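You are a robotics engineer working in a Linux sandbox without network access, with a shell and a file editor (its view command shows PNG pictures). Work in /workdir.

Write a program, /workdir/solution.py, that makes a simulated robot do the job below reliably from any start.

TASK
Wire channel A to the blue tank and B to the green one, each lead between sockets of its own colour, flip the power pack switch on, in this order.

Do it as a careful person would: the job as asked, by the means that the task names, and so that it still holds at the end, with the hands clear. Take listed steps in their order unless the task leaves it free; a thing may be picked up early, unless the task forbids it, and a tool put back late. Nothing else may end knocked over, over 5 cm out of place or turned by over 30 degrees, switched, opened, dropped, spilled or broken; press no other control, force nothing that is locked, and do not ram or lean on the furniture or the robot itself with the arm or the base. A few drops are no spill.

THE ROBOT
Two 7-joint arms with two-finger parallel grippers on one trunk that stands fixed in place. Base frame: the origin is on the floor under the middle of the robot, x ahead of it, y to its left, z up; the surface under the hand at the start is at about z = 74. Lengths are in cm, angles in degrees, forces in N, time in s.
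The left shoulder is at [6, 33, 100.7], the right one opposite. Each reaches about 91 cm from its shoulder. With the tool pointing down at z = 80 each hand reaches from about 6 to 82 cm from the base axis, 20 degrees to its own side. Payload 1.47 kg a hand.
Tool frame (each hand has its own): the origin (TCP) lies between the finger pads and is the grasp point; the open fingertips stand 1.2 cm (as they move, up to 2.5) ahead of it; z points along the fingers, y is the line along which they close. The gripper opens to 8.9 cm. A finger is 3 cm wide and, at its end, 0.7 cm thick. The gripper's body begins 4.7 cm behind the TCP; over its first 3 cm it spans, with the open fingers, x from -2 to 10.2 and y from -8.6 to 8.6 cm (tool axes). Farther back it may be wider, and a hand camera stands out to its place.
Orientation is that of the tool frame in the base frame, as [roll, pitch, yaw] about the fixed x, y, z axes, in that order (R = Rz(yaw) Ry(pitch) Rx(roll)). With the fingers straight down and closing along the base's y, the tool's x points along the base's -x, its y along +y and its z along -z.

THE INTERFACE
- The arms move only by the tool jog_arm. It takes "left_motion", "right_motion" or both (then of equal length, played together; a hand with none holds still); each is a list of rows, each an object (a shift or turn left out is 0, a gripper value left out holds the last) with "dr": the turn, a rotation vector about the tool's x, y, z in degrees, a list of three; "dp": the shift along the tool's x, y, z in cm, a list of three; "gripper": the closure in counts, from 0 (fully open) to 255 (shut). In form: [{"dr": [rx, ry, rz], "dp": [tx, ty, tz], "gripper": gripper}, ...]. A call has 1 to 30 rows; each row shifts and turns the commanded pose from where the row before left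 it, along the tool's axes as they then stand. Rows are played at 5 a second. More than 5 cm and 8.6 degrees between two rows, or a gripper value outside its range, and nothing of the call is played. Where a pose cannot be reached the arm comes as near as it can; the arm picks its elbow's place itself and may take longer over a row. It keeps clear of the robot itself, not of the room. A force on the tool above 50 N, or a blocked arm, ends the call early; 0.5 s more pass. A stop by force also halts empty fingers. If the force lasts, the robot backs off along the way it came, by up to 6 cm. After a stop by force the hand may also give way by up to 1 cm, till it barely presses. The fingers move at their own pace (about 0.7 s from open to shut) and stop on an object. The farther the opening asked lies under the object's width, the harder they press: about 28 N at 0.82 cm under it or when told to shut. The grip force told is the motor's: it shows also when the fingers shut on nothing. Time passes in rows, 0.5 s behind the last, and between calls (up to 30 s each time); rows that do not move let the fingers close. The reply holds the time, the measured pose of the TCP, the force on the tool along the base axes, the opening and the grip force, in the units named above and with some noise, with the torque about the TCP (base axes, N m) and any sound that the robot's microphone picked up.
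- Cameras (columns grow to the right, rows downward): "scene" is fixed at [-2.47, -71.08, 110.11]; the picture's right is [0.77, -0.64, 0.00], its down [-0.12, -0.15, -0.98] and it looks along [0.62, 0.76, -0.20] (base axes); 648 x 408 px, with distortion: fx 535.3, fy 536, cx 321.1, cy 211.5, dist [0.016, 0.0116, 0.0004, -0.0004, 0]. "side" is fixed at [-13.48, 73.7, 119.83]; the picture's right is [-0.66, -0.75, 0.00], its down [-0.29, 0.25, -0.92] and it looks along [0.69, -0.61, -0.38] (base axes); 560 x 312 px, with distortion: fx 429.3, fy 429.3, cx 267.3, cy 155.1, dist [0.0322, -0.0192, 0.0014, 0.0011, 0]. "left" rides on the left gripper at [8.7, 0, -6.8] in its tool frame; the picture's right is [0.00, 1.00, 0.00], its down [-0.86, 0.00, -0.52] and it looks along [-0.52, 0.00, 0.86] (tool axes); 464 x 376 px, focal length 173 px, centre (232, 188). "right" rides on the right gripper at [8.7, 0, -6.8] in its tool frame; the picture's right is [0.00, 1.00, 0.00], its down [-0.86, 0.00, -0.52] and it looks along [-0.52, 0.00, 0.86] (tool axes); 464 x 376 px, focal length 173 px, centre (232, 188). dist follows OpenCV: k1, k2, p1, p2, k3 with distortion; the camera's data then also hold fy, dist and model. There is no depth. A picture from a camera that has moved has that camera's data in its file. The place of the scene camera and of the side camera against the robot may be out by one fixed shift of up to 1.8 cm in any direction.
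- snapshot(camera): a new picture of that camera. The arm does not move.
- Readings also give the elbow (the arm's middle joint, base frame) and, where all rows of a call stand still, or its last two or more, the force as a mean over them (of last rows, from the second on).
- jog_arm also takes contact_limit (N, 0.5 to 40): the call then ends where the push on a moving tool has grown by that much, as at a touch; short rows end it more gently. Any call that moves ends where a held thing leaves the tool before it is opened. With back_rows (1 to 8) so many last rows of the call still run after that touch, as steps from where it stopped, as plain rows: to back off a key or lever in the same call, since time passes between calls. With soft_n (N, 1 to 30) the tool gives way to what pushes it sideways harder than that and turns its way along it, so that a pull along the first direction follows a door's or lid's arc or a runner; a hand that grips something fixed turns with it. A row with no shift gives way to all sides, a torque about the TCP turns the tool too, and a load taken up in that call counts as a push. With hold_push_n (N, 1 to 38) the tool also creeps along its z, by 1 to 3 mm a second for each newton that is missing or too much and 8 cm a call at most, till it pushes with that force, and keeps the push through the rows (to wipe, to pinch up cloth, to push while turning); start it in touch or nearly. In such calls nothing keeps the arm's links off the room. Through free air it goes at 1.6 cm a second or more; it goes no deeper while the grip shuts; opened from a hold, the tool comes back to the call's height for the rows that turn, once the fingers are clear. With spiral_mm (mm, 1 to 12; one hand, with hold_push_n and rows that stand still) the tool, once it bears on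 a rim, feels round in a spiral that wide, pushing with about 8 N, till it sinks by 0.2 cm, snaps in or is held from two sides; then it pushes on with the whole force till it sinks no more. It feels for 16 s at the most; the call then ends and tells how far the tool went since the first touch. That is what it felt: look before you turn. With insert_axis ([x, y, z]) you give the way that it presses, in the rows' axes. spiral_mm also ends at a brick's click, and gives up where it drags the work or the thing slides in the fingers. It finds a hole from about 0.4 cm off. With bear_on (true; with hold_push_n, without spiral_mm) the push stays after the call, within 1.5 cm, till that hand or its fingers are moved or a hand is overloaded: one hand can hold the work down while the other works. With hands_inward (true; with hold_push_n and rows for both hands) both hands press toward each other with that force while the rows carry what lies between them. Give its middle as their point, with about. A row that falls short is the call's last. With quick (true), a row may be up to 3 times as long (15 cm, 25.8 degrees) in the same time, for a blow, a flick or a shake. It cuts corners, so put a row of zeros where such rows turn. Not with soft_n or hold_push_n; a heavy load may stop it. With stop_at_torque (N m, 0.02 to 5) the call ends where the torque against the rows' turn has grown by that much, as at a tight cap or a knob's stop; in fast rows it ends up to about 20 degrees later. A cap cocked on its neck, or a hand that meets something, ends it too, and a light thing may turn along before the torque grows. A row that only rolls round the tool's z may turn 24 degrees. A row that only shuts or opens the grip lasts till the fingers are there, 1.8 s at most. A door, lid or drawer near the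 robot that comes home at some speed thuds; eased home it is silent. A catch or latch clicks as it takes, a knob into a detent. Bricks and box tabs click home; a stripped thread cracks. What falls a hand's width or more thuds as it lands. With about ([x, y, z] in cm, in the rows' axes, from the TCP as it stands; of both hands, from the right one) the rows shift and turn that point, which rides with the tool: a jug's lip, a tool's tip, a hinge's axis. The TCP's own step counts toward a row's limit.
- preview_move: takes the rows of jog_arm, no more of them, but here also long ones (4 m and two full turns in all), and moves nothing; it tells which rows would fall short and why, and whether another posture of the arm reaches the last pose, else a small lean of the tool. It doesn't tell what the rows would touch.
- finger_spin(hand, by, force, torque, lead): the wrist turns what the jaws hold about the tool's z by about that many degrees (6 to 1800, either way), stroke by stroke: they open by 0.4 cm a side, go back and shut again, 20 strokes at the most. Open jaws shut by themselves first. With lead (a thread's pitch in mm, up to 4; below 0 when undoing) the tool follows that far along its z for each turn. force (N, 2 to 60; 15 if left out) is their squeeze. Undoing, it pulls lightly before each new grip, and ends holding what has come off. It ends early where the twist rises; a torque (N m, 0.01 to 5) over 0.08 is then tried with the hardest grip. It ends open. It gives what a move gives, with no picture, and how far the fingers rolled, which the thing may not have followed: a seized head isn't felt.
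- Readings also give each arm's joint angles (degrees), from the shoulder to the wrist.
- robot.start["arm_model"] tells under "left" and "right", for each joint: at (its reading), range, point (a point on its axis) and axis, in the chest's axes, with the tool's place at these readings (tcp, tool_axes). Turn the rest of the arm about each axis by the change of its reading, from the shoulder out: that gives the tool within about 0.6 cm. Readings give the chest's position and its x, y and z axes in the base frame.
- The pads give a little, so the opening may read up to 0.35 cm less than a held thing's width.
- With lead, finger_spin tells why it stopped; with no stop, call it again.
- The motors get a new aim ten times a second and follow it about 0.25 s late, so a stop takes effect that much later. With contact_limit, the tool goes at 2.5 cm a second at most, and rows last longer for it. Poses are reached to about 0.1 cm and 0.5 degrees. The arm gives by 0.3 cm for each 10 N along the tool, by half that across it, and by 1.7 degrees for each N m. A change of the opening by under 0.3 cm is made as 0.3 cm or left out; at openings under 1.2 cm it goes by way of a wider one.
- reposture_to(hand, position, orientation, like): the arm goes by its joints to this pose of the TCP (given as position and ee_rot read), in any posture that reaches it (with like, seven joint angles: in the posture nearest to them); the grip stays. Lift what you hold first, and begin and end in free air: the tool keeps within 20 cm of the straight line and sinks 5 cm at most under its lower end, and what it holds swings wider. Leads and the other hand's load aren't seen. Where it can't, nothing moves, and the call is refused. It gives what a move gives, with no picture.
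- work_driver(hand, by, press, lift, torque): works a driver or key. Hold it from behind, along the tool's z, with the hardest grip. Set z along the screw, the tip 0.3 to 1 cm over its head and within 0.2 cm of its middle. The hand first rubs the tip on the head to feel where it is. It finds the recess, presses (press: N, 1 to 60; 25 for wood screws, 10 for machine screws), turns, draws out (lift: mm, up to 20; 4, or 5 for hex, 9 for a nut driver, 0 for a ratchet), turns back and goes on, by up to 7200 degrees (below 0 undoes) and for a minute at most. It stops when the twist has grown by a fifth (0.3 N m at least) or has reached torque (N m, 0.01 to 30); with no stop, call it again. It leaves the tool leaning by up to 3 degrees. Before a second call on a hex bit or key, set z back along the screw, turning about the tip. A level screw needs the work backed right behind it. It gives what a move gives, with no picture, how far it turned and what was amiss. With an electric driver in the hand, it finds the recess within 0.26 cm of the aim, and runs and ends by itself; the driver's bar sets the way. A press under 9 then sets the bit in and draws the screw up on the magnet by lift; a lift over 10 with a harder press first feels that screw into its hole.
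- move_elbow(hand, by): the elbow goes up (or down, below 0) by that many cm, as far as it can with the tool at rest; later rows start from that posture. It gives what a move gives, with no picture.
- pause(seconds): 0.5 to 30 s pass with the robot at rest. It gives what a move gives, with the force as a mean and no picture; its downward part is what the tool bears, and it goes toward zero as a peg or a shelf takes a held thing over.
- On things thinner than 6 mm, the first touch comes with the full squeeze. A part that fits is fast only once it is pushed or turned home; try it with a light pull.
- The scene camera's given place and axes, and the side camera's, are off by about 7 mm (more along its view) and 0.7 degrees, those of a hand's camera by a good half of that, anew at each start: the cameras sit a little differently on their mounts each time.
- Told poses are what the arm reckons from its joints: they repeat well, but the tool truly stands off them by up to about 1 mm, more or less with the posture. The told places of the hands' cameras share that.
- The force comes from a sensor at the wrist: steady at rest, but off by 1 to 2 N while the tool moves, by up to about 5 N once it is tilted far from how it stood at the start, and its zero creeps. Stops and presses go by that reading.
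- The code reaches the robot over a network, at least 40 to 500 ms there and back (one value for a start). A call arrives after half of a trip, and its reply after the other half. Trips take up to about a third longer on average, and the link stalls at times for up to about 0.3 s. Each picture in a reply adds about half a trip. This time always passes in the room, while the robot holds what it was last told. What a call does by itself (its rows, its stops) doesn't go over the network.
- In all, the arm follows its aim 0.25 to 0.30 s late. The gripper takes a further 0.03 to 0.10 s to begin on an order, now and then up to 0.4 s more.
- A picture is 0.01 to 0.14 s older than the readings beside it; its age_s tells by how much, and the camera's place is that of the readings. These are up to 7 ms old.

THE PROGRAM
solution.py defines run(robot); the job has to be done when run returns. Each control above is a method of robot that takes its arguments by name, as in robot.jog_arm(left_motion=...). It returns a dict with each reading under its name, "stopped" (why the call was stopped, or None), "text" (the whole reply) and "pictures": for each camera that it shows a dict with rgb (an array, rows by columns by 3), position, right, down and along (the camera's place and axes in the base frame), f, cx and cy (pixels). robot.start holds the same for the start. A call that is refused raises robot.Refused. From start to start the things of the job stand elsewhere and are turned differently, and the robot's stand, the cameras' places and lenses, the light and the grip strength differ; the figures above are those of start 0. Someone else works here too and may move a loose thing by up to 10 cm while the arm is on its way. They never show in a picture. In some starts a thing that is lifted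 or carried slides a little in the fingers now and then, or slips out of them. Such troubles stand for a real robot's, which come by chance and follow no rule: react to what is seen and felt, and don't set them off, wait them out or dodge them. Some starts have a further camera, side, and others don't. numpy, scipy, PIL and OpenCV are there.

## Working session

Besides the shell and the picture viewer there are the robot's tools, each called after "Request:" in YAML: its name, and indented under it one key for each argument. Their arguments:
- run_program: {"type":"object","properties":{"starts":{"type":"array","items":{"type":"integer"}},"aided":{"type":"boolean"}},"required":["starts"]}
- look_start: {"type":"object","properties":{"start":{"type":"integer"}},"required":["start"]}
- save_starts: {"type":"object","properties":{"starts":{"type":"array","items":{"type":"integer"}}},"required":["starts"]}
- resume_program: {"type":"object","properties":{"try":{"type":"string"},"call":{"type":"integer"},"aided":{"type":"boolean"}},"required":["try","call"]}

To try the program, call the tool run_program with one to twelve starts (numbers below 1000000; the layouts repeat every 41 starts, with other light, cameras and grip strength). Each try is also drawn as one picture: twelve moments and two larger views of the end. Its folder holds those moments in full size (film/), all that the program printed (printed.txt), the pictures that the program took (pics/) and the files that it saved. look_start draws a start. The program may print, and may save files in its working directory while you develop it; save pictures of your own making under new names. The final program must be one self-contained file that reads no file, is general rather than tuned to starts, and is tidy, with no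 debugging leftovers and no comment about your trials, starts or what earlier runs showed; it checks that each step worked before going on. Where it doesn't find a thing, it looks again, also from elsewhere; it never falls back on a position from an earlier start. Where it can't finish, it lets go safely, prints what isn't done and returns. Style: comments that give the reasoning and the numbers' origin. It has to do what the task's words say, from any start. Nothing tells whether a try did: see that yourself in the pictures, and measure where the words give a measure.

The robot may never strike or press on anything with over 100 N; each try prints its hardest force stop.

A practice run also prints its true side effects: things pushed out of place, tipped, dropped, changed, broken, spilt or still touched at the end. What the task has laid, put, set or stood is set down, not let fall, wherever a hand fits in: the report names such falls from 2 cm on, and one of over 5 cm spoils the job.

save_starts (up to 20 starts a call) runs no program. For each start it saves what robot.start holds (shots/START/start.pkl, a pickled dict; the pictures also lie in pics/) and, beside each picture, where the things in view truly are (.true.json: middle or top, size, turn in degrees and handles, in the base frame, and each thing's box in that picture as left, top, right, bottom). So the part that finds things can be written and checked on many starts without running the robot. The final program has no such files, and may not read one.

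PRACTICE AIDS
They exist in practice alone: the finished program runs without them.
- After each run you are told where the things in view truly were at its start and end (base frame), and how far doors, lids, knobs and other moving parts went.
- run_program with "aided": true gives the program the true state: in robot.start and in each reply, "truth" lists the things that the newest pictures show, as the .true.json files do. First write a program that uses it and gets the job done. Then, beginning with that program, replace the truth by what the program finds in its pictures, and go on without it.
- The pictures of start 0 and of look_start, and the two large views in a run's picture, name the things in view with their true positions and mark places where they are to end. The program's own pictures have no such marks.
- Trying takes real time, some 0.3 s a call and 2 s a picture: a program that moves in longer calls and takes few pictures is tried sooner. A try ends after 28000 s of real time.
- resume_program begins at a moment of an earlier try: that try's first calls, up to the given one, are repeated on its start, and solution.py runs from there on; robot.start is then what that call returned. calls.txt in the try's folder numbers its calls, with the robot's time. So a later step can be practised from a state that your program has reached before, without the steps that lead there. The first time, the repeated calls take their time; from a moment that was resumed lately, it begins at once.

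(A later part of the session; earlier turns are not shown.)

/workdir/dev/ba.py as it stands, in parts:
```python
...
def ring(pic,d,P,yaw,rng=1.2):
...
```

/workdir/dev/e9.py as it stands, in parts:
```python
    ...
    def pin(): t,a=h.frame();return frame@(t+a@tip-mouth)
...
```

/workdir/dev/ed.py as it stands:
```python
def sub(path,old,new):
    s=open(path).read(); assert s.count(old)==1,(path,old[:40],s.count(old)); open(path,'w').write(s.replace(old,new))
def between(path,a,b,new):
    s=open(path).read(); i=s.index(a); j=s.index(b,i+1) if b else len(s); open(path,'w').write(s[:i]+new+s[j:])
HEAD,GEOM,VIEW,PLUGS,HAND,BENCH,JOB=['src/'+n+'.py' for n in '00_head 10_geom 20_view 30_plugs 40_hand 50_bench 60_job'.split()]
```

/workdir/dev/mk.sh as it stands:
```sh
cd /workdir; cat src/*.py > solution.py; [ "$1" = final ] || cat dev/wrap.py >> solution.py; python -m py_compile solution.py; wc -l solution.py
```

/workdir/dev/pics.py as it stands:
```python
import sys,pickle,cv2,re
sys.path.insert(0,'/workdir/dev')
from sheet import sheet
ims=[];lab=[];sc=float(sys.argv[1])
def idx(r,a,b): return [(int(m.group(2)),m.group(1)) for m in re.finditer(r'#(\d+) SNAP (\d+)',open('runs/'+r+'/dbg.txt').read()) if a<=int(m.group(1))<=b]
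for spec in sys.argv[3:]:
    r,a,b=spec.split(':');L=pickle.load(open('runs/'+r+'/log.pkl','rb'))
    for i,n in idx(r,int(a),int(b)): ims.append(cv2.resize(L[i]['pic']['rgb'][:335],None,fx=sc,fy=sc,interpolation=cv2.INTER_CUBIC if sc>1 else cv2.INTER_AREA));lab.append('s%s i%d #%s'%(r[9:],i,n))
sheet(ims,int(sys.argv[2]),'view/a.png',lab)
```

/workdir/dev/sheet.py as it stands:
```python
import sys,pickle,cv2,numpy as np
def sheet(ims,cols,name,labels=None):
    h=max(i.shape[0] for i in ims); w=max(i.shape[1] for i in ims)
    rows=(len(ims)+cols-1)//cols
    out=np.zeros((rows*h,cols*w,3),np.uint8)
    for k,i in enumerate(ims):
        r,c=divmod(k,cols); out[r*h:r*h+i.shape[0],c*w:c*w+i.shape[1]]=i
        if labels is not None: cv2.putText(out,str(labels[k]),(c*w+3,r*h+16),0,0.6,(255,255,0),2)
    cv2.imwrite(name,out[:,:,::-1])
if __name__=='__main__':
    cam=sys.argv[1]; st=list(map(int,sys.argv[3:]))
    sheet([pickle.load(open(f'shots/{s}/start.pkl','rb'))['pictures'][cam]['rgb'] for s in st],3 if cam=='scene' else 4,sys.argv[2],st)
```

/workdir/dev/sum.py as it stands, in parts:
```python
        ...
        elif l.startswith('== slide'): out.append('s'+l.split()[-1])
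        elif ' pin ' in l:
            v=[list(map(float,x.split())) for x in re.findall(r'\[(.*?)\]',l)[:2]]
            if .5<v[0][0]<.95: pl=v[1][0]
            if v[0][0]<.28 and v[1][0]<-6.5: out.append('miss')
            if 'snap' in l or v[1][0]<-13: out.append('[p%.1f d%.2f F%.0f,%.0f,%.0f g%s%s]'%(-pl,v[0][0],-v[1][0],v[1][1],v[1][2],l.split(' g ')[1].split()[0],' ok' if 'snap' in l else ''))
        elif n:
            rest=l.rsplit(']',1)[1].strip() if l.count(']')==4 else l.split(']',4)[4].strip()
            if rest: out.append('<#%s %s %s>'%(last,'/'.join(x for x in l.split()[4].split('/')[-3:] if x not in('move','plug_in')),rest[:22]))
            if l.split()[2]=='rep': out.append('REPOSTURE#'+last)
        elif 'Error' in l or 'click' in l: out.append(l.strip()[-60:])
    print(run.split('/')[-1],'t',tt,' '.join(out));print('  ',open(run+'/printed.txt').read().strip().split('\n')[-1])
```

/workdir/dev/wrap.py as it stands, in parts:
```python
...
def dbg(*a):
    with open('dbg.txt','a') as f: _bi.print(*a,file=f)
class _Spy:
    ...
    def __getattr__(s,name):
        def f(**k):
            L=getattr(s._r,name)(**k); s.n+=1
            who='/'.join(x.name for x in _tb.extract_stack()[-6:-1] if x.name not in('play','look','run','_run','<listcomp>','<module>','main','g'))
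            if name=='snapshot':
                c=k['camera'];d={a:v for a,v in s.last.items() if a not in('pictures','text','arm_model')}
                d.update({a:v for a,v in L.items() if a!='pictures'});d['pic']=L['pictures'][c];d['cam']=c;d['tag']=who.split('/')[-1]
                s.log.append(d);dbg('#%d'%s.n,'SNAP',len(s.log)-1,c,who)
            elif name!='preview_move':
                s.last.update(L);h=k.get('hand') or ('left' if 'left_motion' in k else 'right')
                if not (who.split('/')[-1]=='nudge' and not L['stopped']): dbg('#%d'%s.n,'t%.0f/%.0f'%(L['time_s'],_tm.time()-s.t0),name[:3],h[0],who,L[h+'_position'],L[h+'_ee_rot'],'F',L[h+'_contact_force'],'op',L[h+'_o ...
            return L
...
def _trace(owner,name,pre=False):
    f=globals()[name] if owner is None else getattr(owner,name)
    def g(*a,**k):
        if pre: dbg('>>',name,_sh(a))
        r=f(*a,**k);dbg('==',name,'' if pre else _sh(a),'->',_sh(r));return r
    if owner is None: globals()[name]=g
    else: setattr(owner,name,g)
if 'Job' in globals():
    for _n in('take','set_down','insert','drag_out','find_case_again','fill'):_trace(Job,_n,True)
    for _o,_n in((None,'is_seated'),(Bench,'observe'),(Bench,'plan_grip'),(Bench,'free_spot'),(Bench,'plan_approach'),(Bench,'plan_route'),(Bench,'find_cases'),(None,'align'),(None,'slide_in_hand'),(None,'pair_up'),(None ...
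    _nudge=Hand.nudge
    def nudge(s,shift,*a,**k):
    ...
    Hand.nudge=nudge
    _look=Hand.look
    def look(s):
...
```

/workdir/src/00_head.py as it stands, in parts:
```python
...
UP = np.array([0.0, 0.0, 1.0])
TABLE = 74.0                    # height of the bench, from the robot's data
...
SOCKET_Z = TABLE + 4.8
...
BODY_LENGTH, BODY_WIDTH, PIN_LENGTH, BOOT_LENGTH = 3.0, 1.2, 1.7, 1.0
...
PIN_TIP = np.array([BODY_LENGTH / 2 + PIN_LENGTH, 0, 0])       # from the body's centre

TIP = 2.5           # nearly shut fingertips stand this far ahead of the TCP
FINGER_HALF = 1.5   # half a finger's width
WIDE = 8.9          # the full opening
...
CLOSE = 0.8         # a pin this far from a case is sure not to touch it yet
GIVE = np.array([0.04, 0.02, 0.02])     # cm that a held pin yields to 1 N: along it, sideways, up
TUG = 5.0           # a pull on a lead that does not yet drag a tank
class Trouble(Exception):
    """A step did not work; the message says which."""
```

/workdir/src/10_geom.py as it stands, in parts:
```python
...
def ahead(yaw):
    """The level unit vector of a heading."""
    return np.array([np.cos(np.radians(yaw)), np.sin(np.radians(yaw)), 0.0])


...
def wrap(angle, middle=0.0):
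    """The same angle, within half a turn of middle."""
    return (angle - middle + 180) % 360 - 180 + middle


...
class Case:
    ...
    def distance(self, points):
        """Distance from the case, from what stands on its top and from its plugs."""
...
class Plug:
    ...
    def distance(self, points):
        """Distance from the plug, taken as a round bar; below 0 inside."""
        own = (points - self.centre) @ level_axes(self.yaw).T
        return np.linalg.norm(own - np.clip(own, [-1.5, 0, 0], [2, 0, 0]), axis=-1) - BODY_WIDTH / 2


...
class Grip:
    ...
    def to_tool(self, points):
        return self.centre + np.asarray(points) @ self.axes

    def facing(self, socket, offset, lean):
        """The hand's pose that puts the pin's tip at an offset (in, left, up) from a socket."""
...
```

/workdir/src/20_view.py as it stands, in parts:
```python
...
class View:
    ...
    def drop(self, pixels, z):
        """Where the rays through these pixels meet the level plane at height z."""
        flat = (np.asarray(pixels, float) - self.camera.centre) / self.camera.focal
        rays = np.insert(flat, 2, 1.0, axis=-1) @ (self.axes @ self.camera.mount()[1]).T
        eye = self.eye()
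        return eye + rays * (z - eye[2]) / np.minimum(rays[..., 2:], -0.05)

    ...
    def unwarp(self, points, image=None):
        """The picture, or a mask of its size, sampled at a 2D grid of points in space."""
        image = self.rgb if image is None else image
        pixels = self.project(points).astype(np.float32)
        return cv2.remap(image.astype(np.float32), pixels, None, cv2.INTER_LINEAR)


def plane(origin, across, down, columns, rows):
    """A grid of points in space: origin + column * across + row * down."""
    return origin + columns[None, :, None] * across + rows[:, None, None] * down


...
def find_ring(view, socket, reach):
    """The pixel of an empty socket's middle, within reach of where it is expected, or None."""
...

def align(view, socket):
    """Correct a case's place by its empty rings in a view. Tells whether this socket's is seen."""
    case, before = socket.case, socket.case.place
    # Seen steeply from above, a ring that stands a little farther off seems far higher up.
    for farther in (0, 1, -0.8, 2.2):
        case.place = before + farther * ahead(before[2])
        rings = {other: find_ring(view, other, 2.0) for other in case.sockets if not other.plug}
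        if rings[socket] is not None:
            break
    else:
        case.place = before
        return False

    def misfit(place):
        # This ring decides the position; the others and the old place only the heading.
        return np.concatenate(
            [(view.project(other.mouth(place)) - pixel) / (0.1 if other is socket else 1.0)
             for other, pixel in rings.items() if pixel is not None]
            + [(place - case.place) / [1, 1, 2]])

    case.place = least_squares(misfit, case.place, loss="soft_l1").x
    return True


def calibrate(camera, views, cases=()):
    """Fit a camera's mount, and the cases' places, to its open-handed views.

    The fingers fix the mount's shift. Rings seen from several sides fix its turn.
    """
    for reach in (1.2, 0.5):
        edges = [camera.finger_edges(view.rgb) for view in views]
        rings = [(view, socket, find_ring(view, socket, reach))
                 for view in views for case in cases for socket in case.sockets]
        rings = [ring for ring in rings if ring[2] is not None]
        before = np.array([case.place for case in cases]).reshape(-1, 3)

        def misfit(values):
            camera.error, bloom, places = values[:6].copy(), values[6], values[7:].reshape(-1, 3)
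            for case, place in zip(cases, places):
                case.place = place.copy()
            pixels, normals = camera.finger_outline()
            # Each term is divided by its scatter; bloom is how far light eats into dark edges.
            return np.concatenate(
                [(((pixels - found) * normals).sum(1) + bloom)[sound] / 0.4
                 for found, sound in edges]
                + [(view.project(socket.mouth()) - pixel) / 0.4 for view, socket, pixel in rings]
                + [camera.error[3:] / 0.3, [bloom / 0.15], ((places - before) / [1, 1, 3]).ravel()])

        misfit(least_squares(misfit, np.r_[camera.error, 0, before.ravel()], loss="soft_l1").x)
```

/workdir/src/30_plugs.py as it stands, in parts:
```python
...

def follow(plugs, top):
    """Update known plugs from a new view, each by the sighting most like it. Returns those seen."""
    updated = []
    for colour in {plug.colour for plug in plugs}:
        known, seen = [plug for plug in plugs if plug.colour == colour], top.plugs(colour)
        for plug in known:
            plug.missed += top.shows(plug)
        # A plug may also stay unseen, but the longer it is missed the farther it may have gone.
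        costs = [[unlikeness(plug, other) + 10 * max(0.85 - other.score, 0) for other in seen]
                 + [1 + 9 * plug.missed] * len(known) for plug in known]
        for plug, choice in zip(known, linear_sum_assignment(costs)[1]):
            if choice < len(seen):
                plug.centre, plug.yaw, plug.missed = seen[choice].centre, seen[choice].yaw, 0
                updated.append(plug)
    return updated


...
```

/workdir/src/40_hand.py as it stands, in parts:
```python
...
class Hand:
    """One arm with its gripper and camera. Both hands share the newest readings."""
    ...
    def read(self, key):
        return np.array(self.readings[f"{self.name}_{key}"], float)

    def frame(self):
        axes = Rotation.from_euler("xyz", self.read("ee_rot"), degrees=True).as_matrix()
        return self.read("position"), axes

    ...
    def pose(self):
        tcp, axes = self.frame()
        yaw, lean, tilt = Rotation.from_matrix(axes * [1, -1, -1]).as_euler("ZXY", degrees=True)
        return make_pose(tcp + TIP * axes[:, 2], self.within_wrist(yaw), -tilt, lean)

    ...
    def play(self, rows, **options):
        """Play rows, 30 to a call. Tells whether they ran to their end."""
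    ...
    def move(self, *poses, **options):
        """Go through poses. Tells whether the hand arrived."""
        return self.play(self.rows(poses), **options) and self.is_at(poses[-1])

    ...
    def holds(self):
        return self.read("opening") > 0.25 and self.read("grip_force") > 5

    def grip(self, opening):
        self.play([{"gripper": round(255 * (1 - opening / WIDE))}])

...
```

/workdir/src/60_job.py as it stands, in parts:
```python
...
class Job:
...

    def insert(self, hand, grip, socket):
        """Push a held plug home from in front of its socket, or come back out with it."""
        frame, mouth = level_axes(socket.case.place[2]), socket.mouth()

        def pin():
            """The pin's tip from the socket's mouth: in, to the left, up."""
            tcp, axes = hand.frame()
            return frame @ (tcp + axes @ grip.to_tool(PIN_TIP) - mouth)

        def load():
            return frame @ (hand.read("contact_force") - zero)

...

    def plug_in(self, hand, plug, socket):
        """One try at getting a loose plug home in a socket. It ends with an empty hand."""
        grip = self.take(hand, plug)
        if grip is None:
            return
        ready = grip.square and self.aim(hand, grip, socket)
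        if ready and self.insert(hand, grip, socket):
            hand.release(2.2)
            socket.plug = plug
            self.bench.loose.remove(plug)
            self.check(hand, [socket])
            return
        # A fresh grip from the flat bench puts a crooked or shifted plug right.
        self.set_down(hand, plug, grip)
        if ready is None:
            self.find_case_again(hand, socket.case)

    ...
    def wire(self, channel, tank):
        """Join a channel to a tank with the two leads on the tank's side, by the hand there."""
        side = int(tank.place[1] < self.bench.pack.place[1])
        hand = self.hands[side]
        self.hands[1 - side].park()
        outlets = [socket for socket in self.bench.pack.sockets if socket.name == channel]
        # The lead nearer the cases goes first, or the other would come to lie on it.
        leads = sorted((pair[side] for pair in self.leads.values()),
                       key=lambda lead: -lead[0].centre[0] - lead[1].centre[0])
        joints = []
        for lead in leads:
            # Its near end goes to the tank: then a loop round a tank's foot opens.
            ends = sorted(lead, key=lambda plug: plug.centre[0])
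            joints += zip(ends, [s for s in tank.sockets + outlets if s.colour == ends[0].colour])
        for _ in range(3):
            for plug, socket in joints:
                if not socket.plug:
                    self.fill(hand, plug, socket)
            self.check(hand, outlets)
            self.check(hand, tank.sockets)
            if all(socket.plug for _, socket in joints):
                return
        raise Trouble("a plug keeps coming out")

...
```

View /workdir/view/a.png

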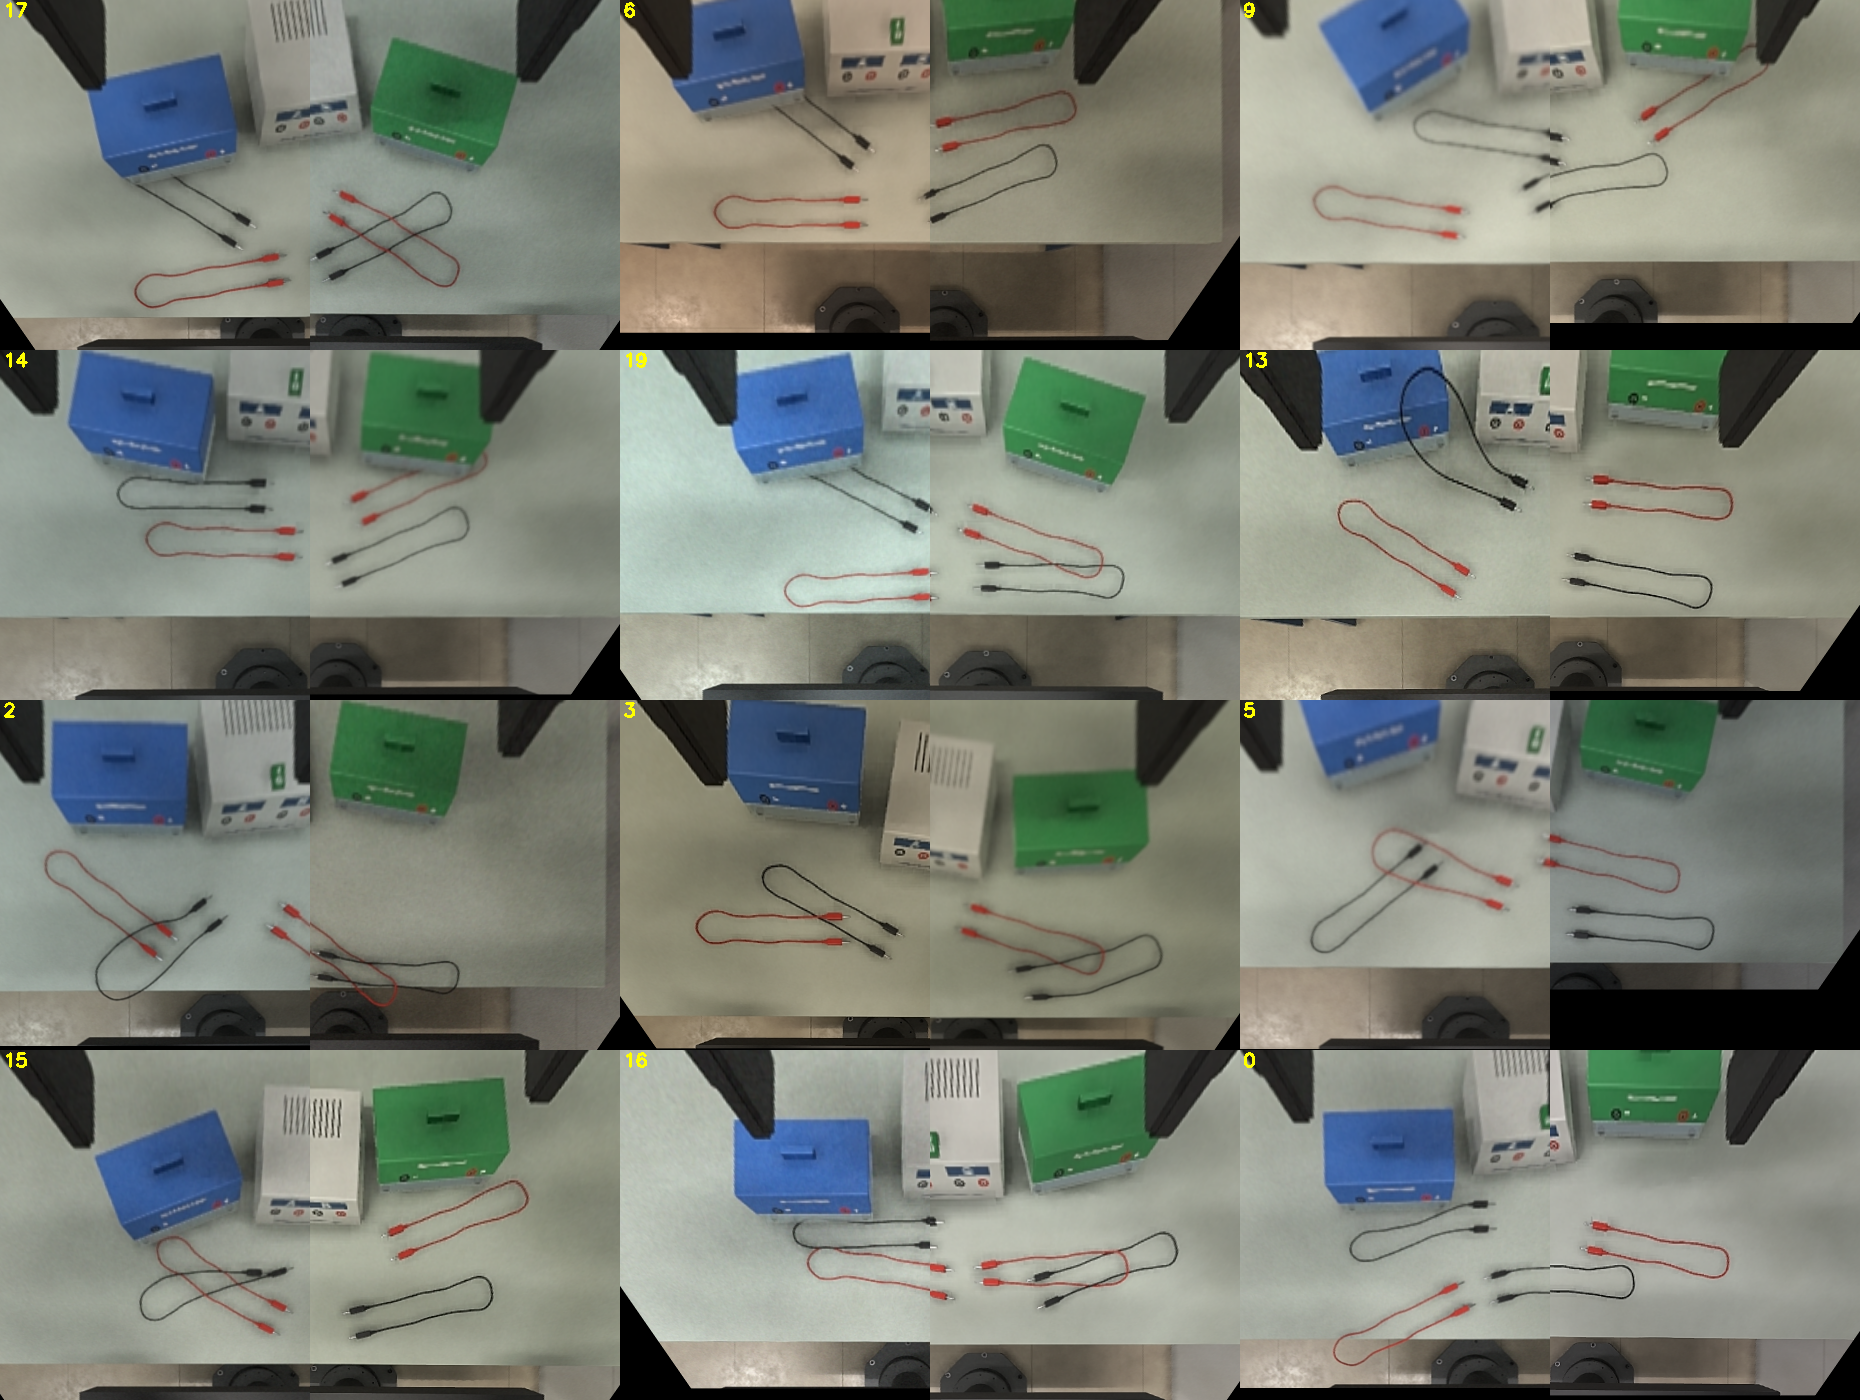

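```bash
cd /workdir && for r in 018_start0 019_start6 020_start4 021_start0; do echo == $r; grep -E '^(HN|D0|PRE|PLAN)' runs/$r/solution.py | cut -c1-300; grep '^@' runs/$r/dbg.txt | sed -e 's/np.float64//g' -e 's/  */ /g' | cut -c1-210 | head -34; done
```

```text
== 018_start0
HN='left';D0=.75;PLAN=[(22,0),(26,3),(30,6)]
@ [0.75 0. 0. ] F [-5.1 0.1 -0.6] M [-1. 1. 1.] [50.27 25.02 78.55 1.7 -0. 9.7 ] None 1.2 [(51.0, 25.0, 78.7, 92, -179.0), (59.0, 31.2, 79.3, 0, -89.0)]
@ [ 1.69 -0.1 -0.23] F [-19. -2.3 5.5] M [ 2. 22. 13.] [51.21 24.96 78.4 1.59 -0.1 8.4 ] 1.2 [(51.7, 25.0, 78.7, 93, 176.0), (59.3, 31.3, 79.3, 0, -87.0)]
@ [ 2.77 -0.23 -0.38] F [-12.3 -2.9 1.9] M [ 0. 31. 30.] [52.29 24.84 78.22 1.77 -0.2 8.8 ] 1.2 [(52.5, 24.9, 78.7, 93, -177.0), (52.5, 24.9, 78.7, 93, -176.0), (59.8, 31.3, 79.3, 0, -86.0)]
@ [ 3.98 -0.23 -0.65] F [-11.7 -2.7 -1.3] M [ 0. 3. 37.] [53.51 24.87 77.96 2.07 -0.2 8.7 ] 1.2 [(53.3, 24.8, 78.7, 92, -175.0), (53.3, 24.8, 78.7, 92, -174.0), (60.5, 31.4, 79.3, 0, -85.0)]
== 019_start6
HN='right';D0=.68;PLAN=[(22,0),(26,3),(30,6)]
@ [0.68 0. 0. ] F [-6.8 -1.1 1.1] M [-3. -7. 2.] [ 69.25 -20.71 78.58 2.77 -0.2 9.6 ] None 1.2 [(69.9, -20.7, 78.8, 89, 163.0), (77.4, -14.0, 79.3, 0, -83.0)]
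@ [ 1.6 -0.11 -0.28] F [-23. -2.9 6.5] M [-4. 3. 51.] [ 70.17 -20.82 78.37 3.56 -0.3 8.5 ] 1.24 [(70.7, -20.9, 78.7, 92, 38.0), (70.7, -20.9, 78.7, 92, 39.0), (77.8, -14.0, 79.3, 0, -82.0)]
@ [ 2.51 -0.06 -0.48] F [-14.8 -1.5 2.5] M [-12. 16. 54.] [ 71.08 -20.75 78.17 3.86 -0.3 8.5 ] 1.24 [(71.3, -20.8, 78.7, 93, 18.0), (78.3, -13.9, 79.3, 0, -82.0)]
@ [ 3.64 -0.01 -0.72] F [-12.2 -1.4 -0.5] M [-9. -2. 57.] [ 72.2 -20.65 77.92 3.86 -0.3 8.6 ] 1.24 [(71.9, -20.8, 78.7, 93, 8.0), (79.0, -13.8, 79.3, 0, -82.0)]
== 020_start4
@ 0 0 0 0.17:1 0.32:1 0.38:4 0.43:5 0.51:7 0.54:8 0.76:6 0.91:7 0.97:8 1.02:10 1.07:13 1.10:15 1.10:15 1.17:18 1.20:20 1.22:22 1.22:24 1.58:19 [-19. 1. -1.] [ 2. -9. -5.] [(53.8, 11.2, 78.9, 89)]
@ out 17.0 [-0.39 -0.17 -0.42] [(52.0, 10.4, 78.4, 90)]
@ 3 0 0 0.21:0 0.31:1 0.48:2 0.51:3 0.52:5 0.60:7 0.62:8 0.68:10 0.82:9 0.89:10 0.98:11 0.99:12 1.00:17 1.01:20 1.01:21 1.01:24 1.11:24 [-24. 1. 1.] [ 9. -25. 1.] [(53.4, 11.1, 78.9, 87)]
@ out 7.0 [-0.31 0.15 -0.3 ] [(52.0, 10.7, 78.6, 91)]
@ -3 0 0 0.17:0 0.17:3 0.17:5 0.18:8 0.17:11 0.17:16 0.18:16 0.17:19 0.20:19 0.19:23 0.19:27 [-27. 2. 4.] [ 3. 6. -2.] [(52.5, 10.6, 78.6, 92)]
@ out 0.0 [-0.4 0.06 0.28] [(51.9, 10.6, 79.1, 91)]
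@ 0 3 0 0.24:0 0.31:2 0.42:3 0.46:3 0.63:4 0.65:6 0.71:7 0.75:10 0.80:11 0.79:12 1.08:10 1.10:13 1.11:13 1.13:17 1.14:20 1.15:21 1.19:22 1.21:25 [-25. 2. 2.] [ 7. -1. -21.] [(53.5, 11.1, 78.8, 89)]
@ out 13.0 [-0.23 0.22 -0.23] [(52.1, 10.9, 78.6, 91)]
@ 0 -3 0 0.20:0 0.19:3 0.19:5 0.19:8 0.20:11 0.19:15 0.19:17 0.18:17 0.17:20 0.18:23 0.18:25 [-25. 2. 2.] [ 4. -1. 1.] [(52.5, 10.8, 78.9, 89)]
@ out -0.0 [-0.37 0.12 0.42] [(51.9, 10.7, 79.3, 91)]
@ 0 0 0 0.18:0 0.26:2 0.37:2 0.56:2 0.61:3 0.71:6 0.71:5 0.80:7 0.99:7 1.14:6 1.23:7 1.27:9 1.32:11 1.37:13 1.38:14 1.40:16 [-16. 1. 2.] [ 5. -0. -0.] [(53.6, 11.2, 78.8, 90)]
@ out 7.0 [-0.21 0.19 -0.29] [(52.1, 10.8, 78.6, 91)]
@ 0 0 -5 0.21:0 0.32:2 0.42:2 0.59:1 0.69:4 0.73:6 0.75:6 0.74:6 0.82:8 1.02:6 1.21:5 1.22:6 1.25:9 1.30:11 1.33:14 1.37:15 1.42:17 [-17. 1. -4.] [11. -8. 1.] [(53.6, 11.2, 78.8, 89)]
@ out 8.0 [-0.27 0.09 -0.26] [(52.0, 10.7, 78.6, 91)]
@ 0 0 7 0.20:1 0.20:4 0.21:6 0.20:8 0.21:13 0.20:15 0.20:17 0.20:18 0.20:22 0.20:24 0.48:21 0.48:26 [-26. 2. 3.] [11. -6. -0.] [(52.7, 10.8, 79.0, 90)]
@ out 0.0 [-0.25 0.13 0.45] [(52.0, 10.7, 79.3, 91)]
== 021_start0
HN='left';D0=.75;PRE=[(.2,0),(0,-1),(0,-1),(0,2),(0,1),(0,1),(0,1),(0,1),(0,1),(0,1),(0,-3)];PLAN=[(22,0),(26,3)]
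@ [0.75 0. 0. ] F [-5.1 0.1 -0.6] M [-1. 1. 1.] [50.27 25.02 78.55 1.7 -0. 9.7 ] None 1.2 [(51.0, 25.0, 78.7, 92), (59.0, 31.2, 79.3, 0)]
@ [ 0.96 -0.01 0.01] F [-7.3 -1.3 2. ] M [ 4. -0. 3.] [50.48 25.03 78.56 1.58 -0.1 9.7 ] 1.2 [(51.2, 25.0, 78.7, 92), (59.0, 31.2, 79.3, 0)]
@ [ 0.96 -0.01 0.02] F [-6.2 0.1 1. ] M [ 1. 5. -0.] [50.49 25.03 78.51 1.52 0.1 10.6 ] 1.2 [(51.2, 25.0, 78.7, 93), (59.0, 31.2, 79.3, 0)]
@ [0.95 0. 0.02] F [-7.1 -0.2 2.1] M [-1. 13. -0.] [50.48 25.04 78.47 1.54 0.2 11.3 ] 1.2 [(51.2, 25.0, 78.7, 93), (59.0, 31.2, 79.3, 0)]
@ [ 0.97 -0. 0.03] F [-5.6 -0.7 -1. ] M [ 2. -2. 1.] [50.49 25.04 78.58 1.42 0.1 9.5 ] 1.2 [(51.2, 25.1, 78.7, 91), (59.0, 31.2, 79.3, 0)]
@ [ 0.97 -0. 0.03] F [-4.6 0.3 -0.9] M [ 2. -1. 1.] [50.49 25.02 78.63 1.83 0.2 8.8 ] 1.2 [(51.2, 25.0, 78.8, 91), (59.0, 31.2, 79.3, 0)]
@ [ 0.95 -0.02 0.02] F [-5.7 -1.1 -1.3] M [ 3. -9. 1.] [50.47 25.02 78.69 1.63 0.2 7.6 ] 1.2 [(51.2, 25.0, 78.8, 89), (59.0, 31.2, 79.3, 0)]
@ [ 0.96 -0.01 0.01] F [-4.5 -0.5 -0.5] M [ 3. -4. 2.] [50.48 25.01 78.74 1.82 0.2 6.8 ] 1.2 [(51.2, 25.0, 78.9, 89), (59.0, 31.2, 79.3, 0)]
@ [ 0.96 -0.01 0. ] F [-5.5 0.1 0. ] M [ 5. -10. 2.] [50.48 25.02 78.78 1.73 0.3 5.9 ] 1.2 [(51.2, 25.0, 78.9, 88), (59.0, 31.2, 79.3, 0)]
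@ [ 0.96 0. -0.01] F [-5.6 -0.4 0.1] M [ 5. -24. 4.] [50.47 25.03 78.82 1.73 0.3 5.1 ] 1.2 [(51.2, 25.0, 78.9, 87), (59.0, 31.2, 79.3, 0)]
@ [ 0.96 -0.01 -0.06] F [-5.5 0.4 -1.3] M [ 2. -49. -0.] [50.48 25.02 78.81 1.71 0.1 4.5 ] 1.2 [(51.2, 25.0, 78.9, 87), (59.0, 31.2, 79.3, 0)]
@ [ 0.99 0.01 -0.04] F [-5.4 0.2 0.1] M [ 3. -6. 1.] [50.51 25.03 78.69 1.8 0. 6.8 ] 1.2 [(51.2, 25.0, 78.8, 89), (59.0, 31.2, 79.3, 0)]
@ [ 1.74 -0.03 -0.13] F [-21.8 -0.7 7.3] M [ 2. -6. -1.] [51.26 25.02 78.64 1.69 -0.1 6.1 ] snap 1.2 [(52.0, 25.0, 78.8, 90), (59.1, 31.2, 79.3, 0)]
```

```bash
cd /workdir && cat > src/55_insert.py <<'E'
# ---------------------------------------------------------------- pushing a plug home

class Insertion:
    """A held plug on its way into a socket, by feel.

    pin is its tip from the socket's mouth, load the force on it and twist the torque
    about it (N cm). Their axes: inward, to the left across the jaws, and up between them.
    """
    BIND = 20.0     # more twist than friction gives: the pin bears on both sides of the hole

    def __init__(self, hand, grip, socket):
        self.hand, self.grip, self.socket = hand, grip, socket
        self.home = False
        self.zero = self.frame = self.pin = self.load = self.twist = None

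    def sense(self, tare=False):
        tcp, axes = self.hand.frame()
        wrench = np.array([self.hand.read("contact_force"), 100 * self.hand.read("moment")])
        if tare:
            self.zero = wrench
        force, torque = wrench - self.zero
        arm = axes @ self.grip.to_tool(PIN_TIP)
        self.frame = Rotation.from_euler("ZX", self.hand.pose()[3:5], degrees=True).as_matrix()
        self.pin, self.load, self.twist = np.array(
            [tcp + arm - self.socket.mouth(), force, torque - np.cross(arm, force)]) @ self.frame

    def step(self, inward, turn=(0, 0), bear=0.0):
        """Go inward and turn about the pin (nose down, nose left), giving way sideways.

        The pin keeps bearing down with half the push, and bear N more: that holds a light
        tank on its feet, which would slide at about 13 N.
        """
        axes, count = self.hand.frame()[1], int(abs(inward) / 3) + 1
        shift = np.r_[inward, GIVE[1:] * (self.load[1:] + [0, self.load[0] / 2 - bear])]
        row = {"dp": (self.frame @ shift @ axes / count).tolist(),
               "dr": (self.frame[:, 1:] @ turn @ axes / count).tolist()}
        self.hand.play([row] * count, about=self.grip.to_tool(PIN_TIP - [0.45, 0, 0]).tolist())
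        self.home |= inward >= 0 and "snap" in self.hand.readings["heard"]
        self.sense()

    def find_hole(self):
        """Try the place that was seen, then places round it. Tells whether the pin is in."""
        hand, lean = self.hand, self.hand.pose()[4]
        # The jaws fix the pin sideways, so a miss is most likely one of height.
        for left, up in ((0, 0), (0, -0.25), (0, 0.25), (0.2, 0), (-0.2, 0), (0, -0.5), (0, 0.5)):
            before = self.grip.facing(self.socket, [-CLOSE, left, up], lean)
            if not (hand.move(before, contact_limit=TUG) and hand.holds()):
                break
            self.sense(tare=True)
            if not hand.nudge(self.frame @ ([-0.35, left, up] - self.pin), contact_limit=TUG):
                break
            self.sense(tare=True)
            if self.enter():
                return True
            self.draw_out()
        return False

    def enter(self):
        """Go half way in by small steps. Tells whether the pin is in the hole."""
        # The hole is free for 0.3 cm; from there on its springs rub with 4 to 8 N.
        for _ in range(13):
            depth, push = self.pin[0], -self.load[0]
            if depth > 0.8 or (depth > 0.6 and push > 10) or (depth < 0.28 and push > 6.5):
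                break
            if push < 10:
                self.step(0.22)
            else:       # wedged in the mouth: a plug that made the hand give way down points up
                self.step(0, (-np.sign(self.pin[2]), 0))
        return self.pin[0] > 0.6

    def centre(self, way):
        """Turn the pin one way till it binds, then back to the middle of its play.

        The play is about 2 degrees each way, and a pin at its end jams under the push.
        Beyond it the pads twist by a degree for each 25 N cm.
        """
        for _ in range(10):
            self.step(0, way)
            against = -self.twist[1:] @ way
            if against > self.BIND:
                break
        self.step(0, -np.multiply(way, min(1.7 + against / 25, 4) if against > self.BIND else 8))

    def push(self):
        """Push the pin on from half way, harder each time, till the plug snaps in."""
        for force, bear in ((22, 0), (26, 2), (30, 4)):
            if bear:
                self.centre((0, 1))     # a tank that slid has also turned
            self.centre((1, 0))
            # In one go the plug has no time to creep in the jaws.
            rest = max(PIN_LENGTH - self.pin[0], 0.5)
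            self.step(rest + GIVE[0] * (force + self.load[0]), bear=bear)
            self.step(0.9 * GIVE[0] * self.load[0])
            if self.home:
                return

    def draw_out(self):
        """Come back to before the socket. Tells whether the pin came free."""
        self.step(GIVE[0] * self.load[0] - CLOSE - self.pin[0])
        return self.load[0] < 4

    def run(self):
        """Tells whether the plug is home. If not, it is in the hand and out of the socket."""
        if not self.find_hole():
            return False
        for _ in range(3):
            self.push()
            if self.home or self.draw_out():
                return self.home
            self.step(GIVE[0] * self.load[0])
        raise Trouble(f"a plug sticks half way in at {self.socket.name}")


E
cat > /tmp/e.py <<'E'
exec(open('dev/ed.py').read())
between(JOB,'    def insert(self','    def plug_in(','')
sub(JOB,'self.insert(hand, grip, socket)','Insertion(hand, grip, socket).run()')
between(VIEW,'def align(','def calibrate(','''def find_heading(view, socket, mouth):
    """A case's heading: that of the plane through a socket on which its edges lie most level."""
    _, width, height = socket.case.size
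    lefts = np.arange(0.5 - width / 2, width / 2 - 0.5, 0.2) - socket.left
    ups = np.arange(-1, height + 1, 0.05) + TABLE - SOCKET_Z
    clear = view.clear()

    def sharpness(yaw):
        front = plane(mouth, ahead(yaw + 90), UP, lefts, ups)
        shown = view.unwarp(front, clear)[..., None] > 0.99
        steps = np.diff(np.log(view.unwarp(front) + 20), axis=0) * shown[1:] * shown[:-1]
        return np.sum(steps.sum(1) ** 2)

    return max(socket.case.place[2] + np.arange(-10, 10, 0.2), key=sharpness)


def align(view, socket):
    """Correct a case's place by an empty socket's ring. Tells whether the view shows it."""
    case, before = socket.case, socket.case.place
    # Seen steeply from above, a ring that stands a little farther off seems far higher up.
    for farther in (0, 1, -0.8, 2.2):
        case.place = before + farther * ahead(before[2])
        pixel = find_ring(view, socket, 2.0)
        if pixel is not None:
            mouth = view.drop(pixel, SOCKET_Z)
            yaw = find_heading(view, socket, mouth)
            case.place = np.r_[(mouth - socket.left * ahead(yaw + 90))[:2], yaw]
            return True
    case.place = before
    return False


''')
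between(JOB,"            # Its near end goes to the tank","            joints +=","""            # With its far end at the tank, a lead does not cross itself. But one that is
            # looped round the tank's foot or handle has the shorter way the other way round.
            ends = sorted(lead, key=lambda plug: plug.centre[0], reverse=not hooks(lead, tank))
""")
sub(PLUGS,'''def follow(''','''def hooks(lead, tank):
    """Whether the loop of a doubled lead lies under or over a tank."""
    middle = np.mean([plug.centre - np.arange(LOOP_LENGTH)[:, None] * ahead(plug.yaw)
                      for plug in lead], axis=0)
    return tank.distance(middle).min() < 1


def follow(''')
sub(HEAD,'''
TIP = 2.5 ''','''LOOP_LENGTH = 26    # of a doubled lead, from its plugs

TIP = 2.5 ''')
sub('dev/wrap.py',"('take','set_down','insert','drag_out'","('take','set_down','drag_out'")
between('dev/wrap.py',"    _nudge=Hand.nudge","    _look=Hand.look","""    _trace(Insertion,'run',True);_trace(Insertion,'draw_out');_trace(None,'hooks')
    _nudge=Hand.nudge
    def nudge(s,shift,*a,**k):
        r=_nudge(s,shift,*a,**k);dbg('  .%d'%SPY.n,s.pose(),'F',s.read('contact_force'),s.readings['heard']);return r
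    Hand.nudge=nudge
    _step=Insertion.step
    def step(s,inward,turn=(0,0),bear=0.):
        _step(s,inward,turn,bear);dbg('  .%d'%SPY.n,_tb.sys._getframe(1).f_code.co_name,'pin',s.pin,'F',s.load.round(1),'M',s.twist.round(0),s.hand.pose()[3:].round(1),'g',s.hand.read('grip_force'),'in %.2f'%inward,np.round(turn,1),s.hand.readings['heard'])
    Insertion.step=step
""")
sub('dev/wrap.py',"who.split('/')[-1]=='nudge' and","who.split('/')[-1] in('nudge','step') and")
between('dev/sum.py',"        elif ' pin ' in l:","        elif n:","""        elif ' pin ' in l:
            v=[list(map(float,x.split())) for x in re.findall(r'\\[(.*?)\\]',l)[:5]];w=l.split()[1]
            if w=='enter':
                pl=v[1][0];rock=0
                if v[0][0]<.28 and v[1][0]<-6.5: out.append('miss')
                if v[4][0]: out.append('wedge')
            if w=='centre': rock+=1;tl=v[3][2]
            if w=='draw_out' and v[1][0]>4: out.append('STUCK')
            if w=='push' and float(l.split(' in ')[1].split()[0])>.3: out.append('[p%.0f r%d t%.1f d%.2f F%.0f,%.0f,%.0f M%.0f,%.0f%s]'%(-pl,rock,tl,v[0][0],-v[1][0],v[1][1],v[1][2],v[2][1],v[2][2],' ok' if 'snap' in l else ''));rock=0
        elif l.startswith('== hooks') and 'True' in l: out.append('hooked')
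""")
E
python /tmp/e.py && sh dev/mk.sh && python dev/pics.py 1 4 017_start1:262:300 017_start2:178:236
```

```text
1410 solution.py
```

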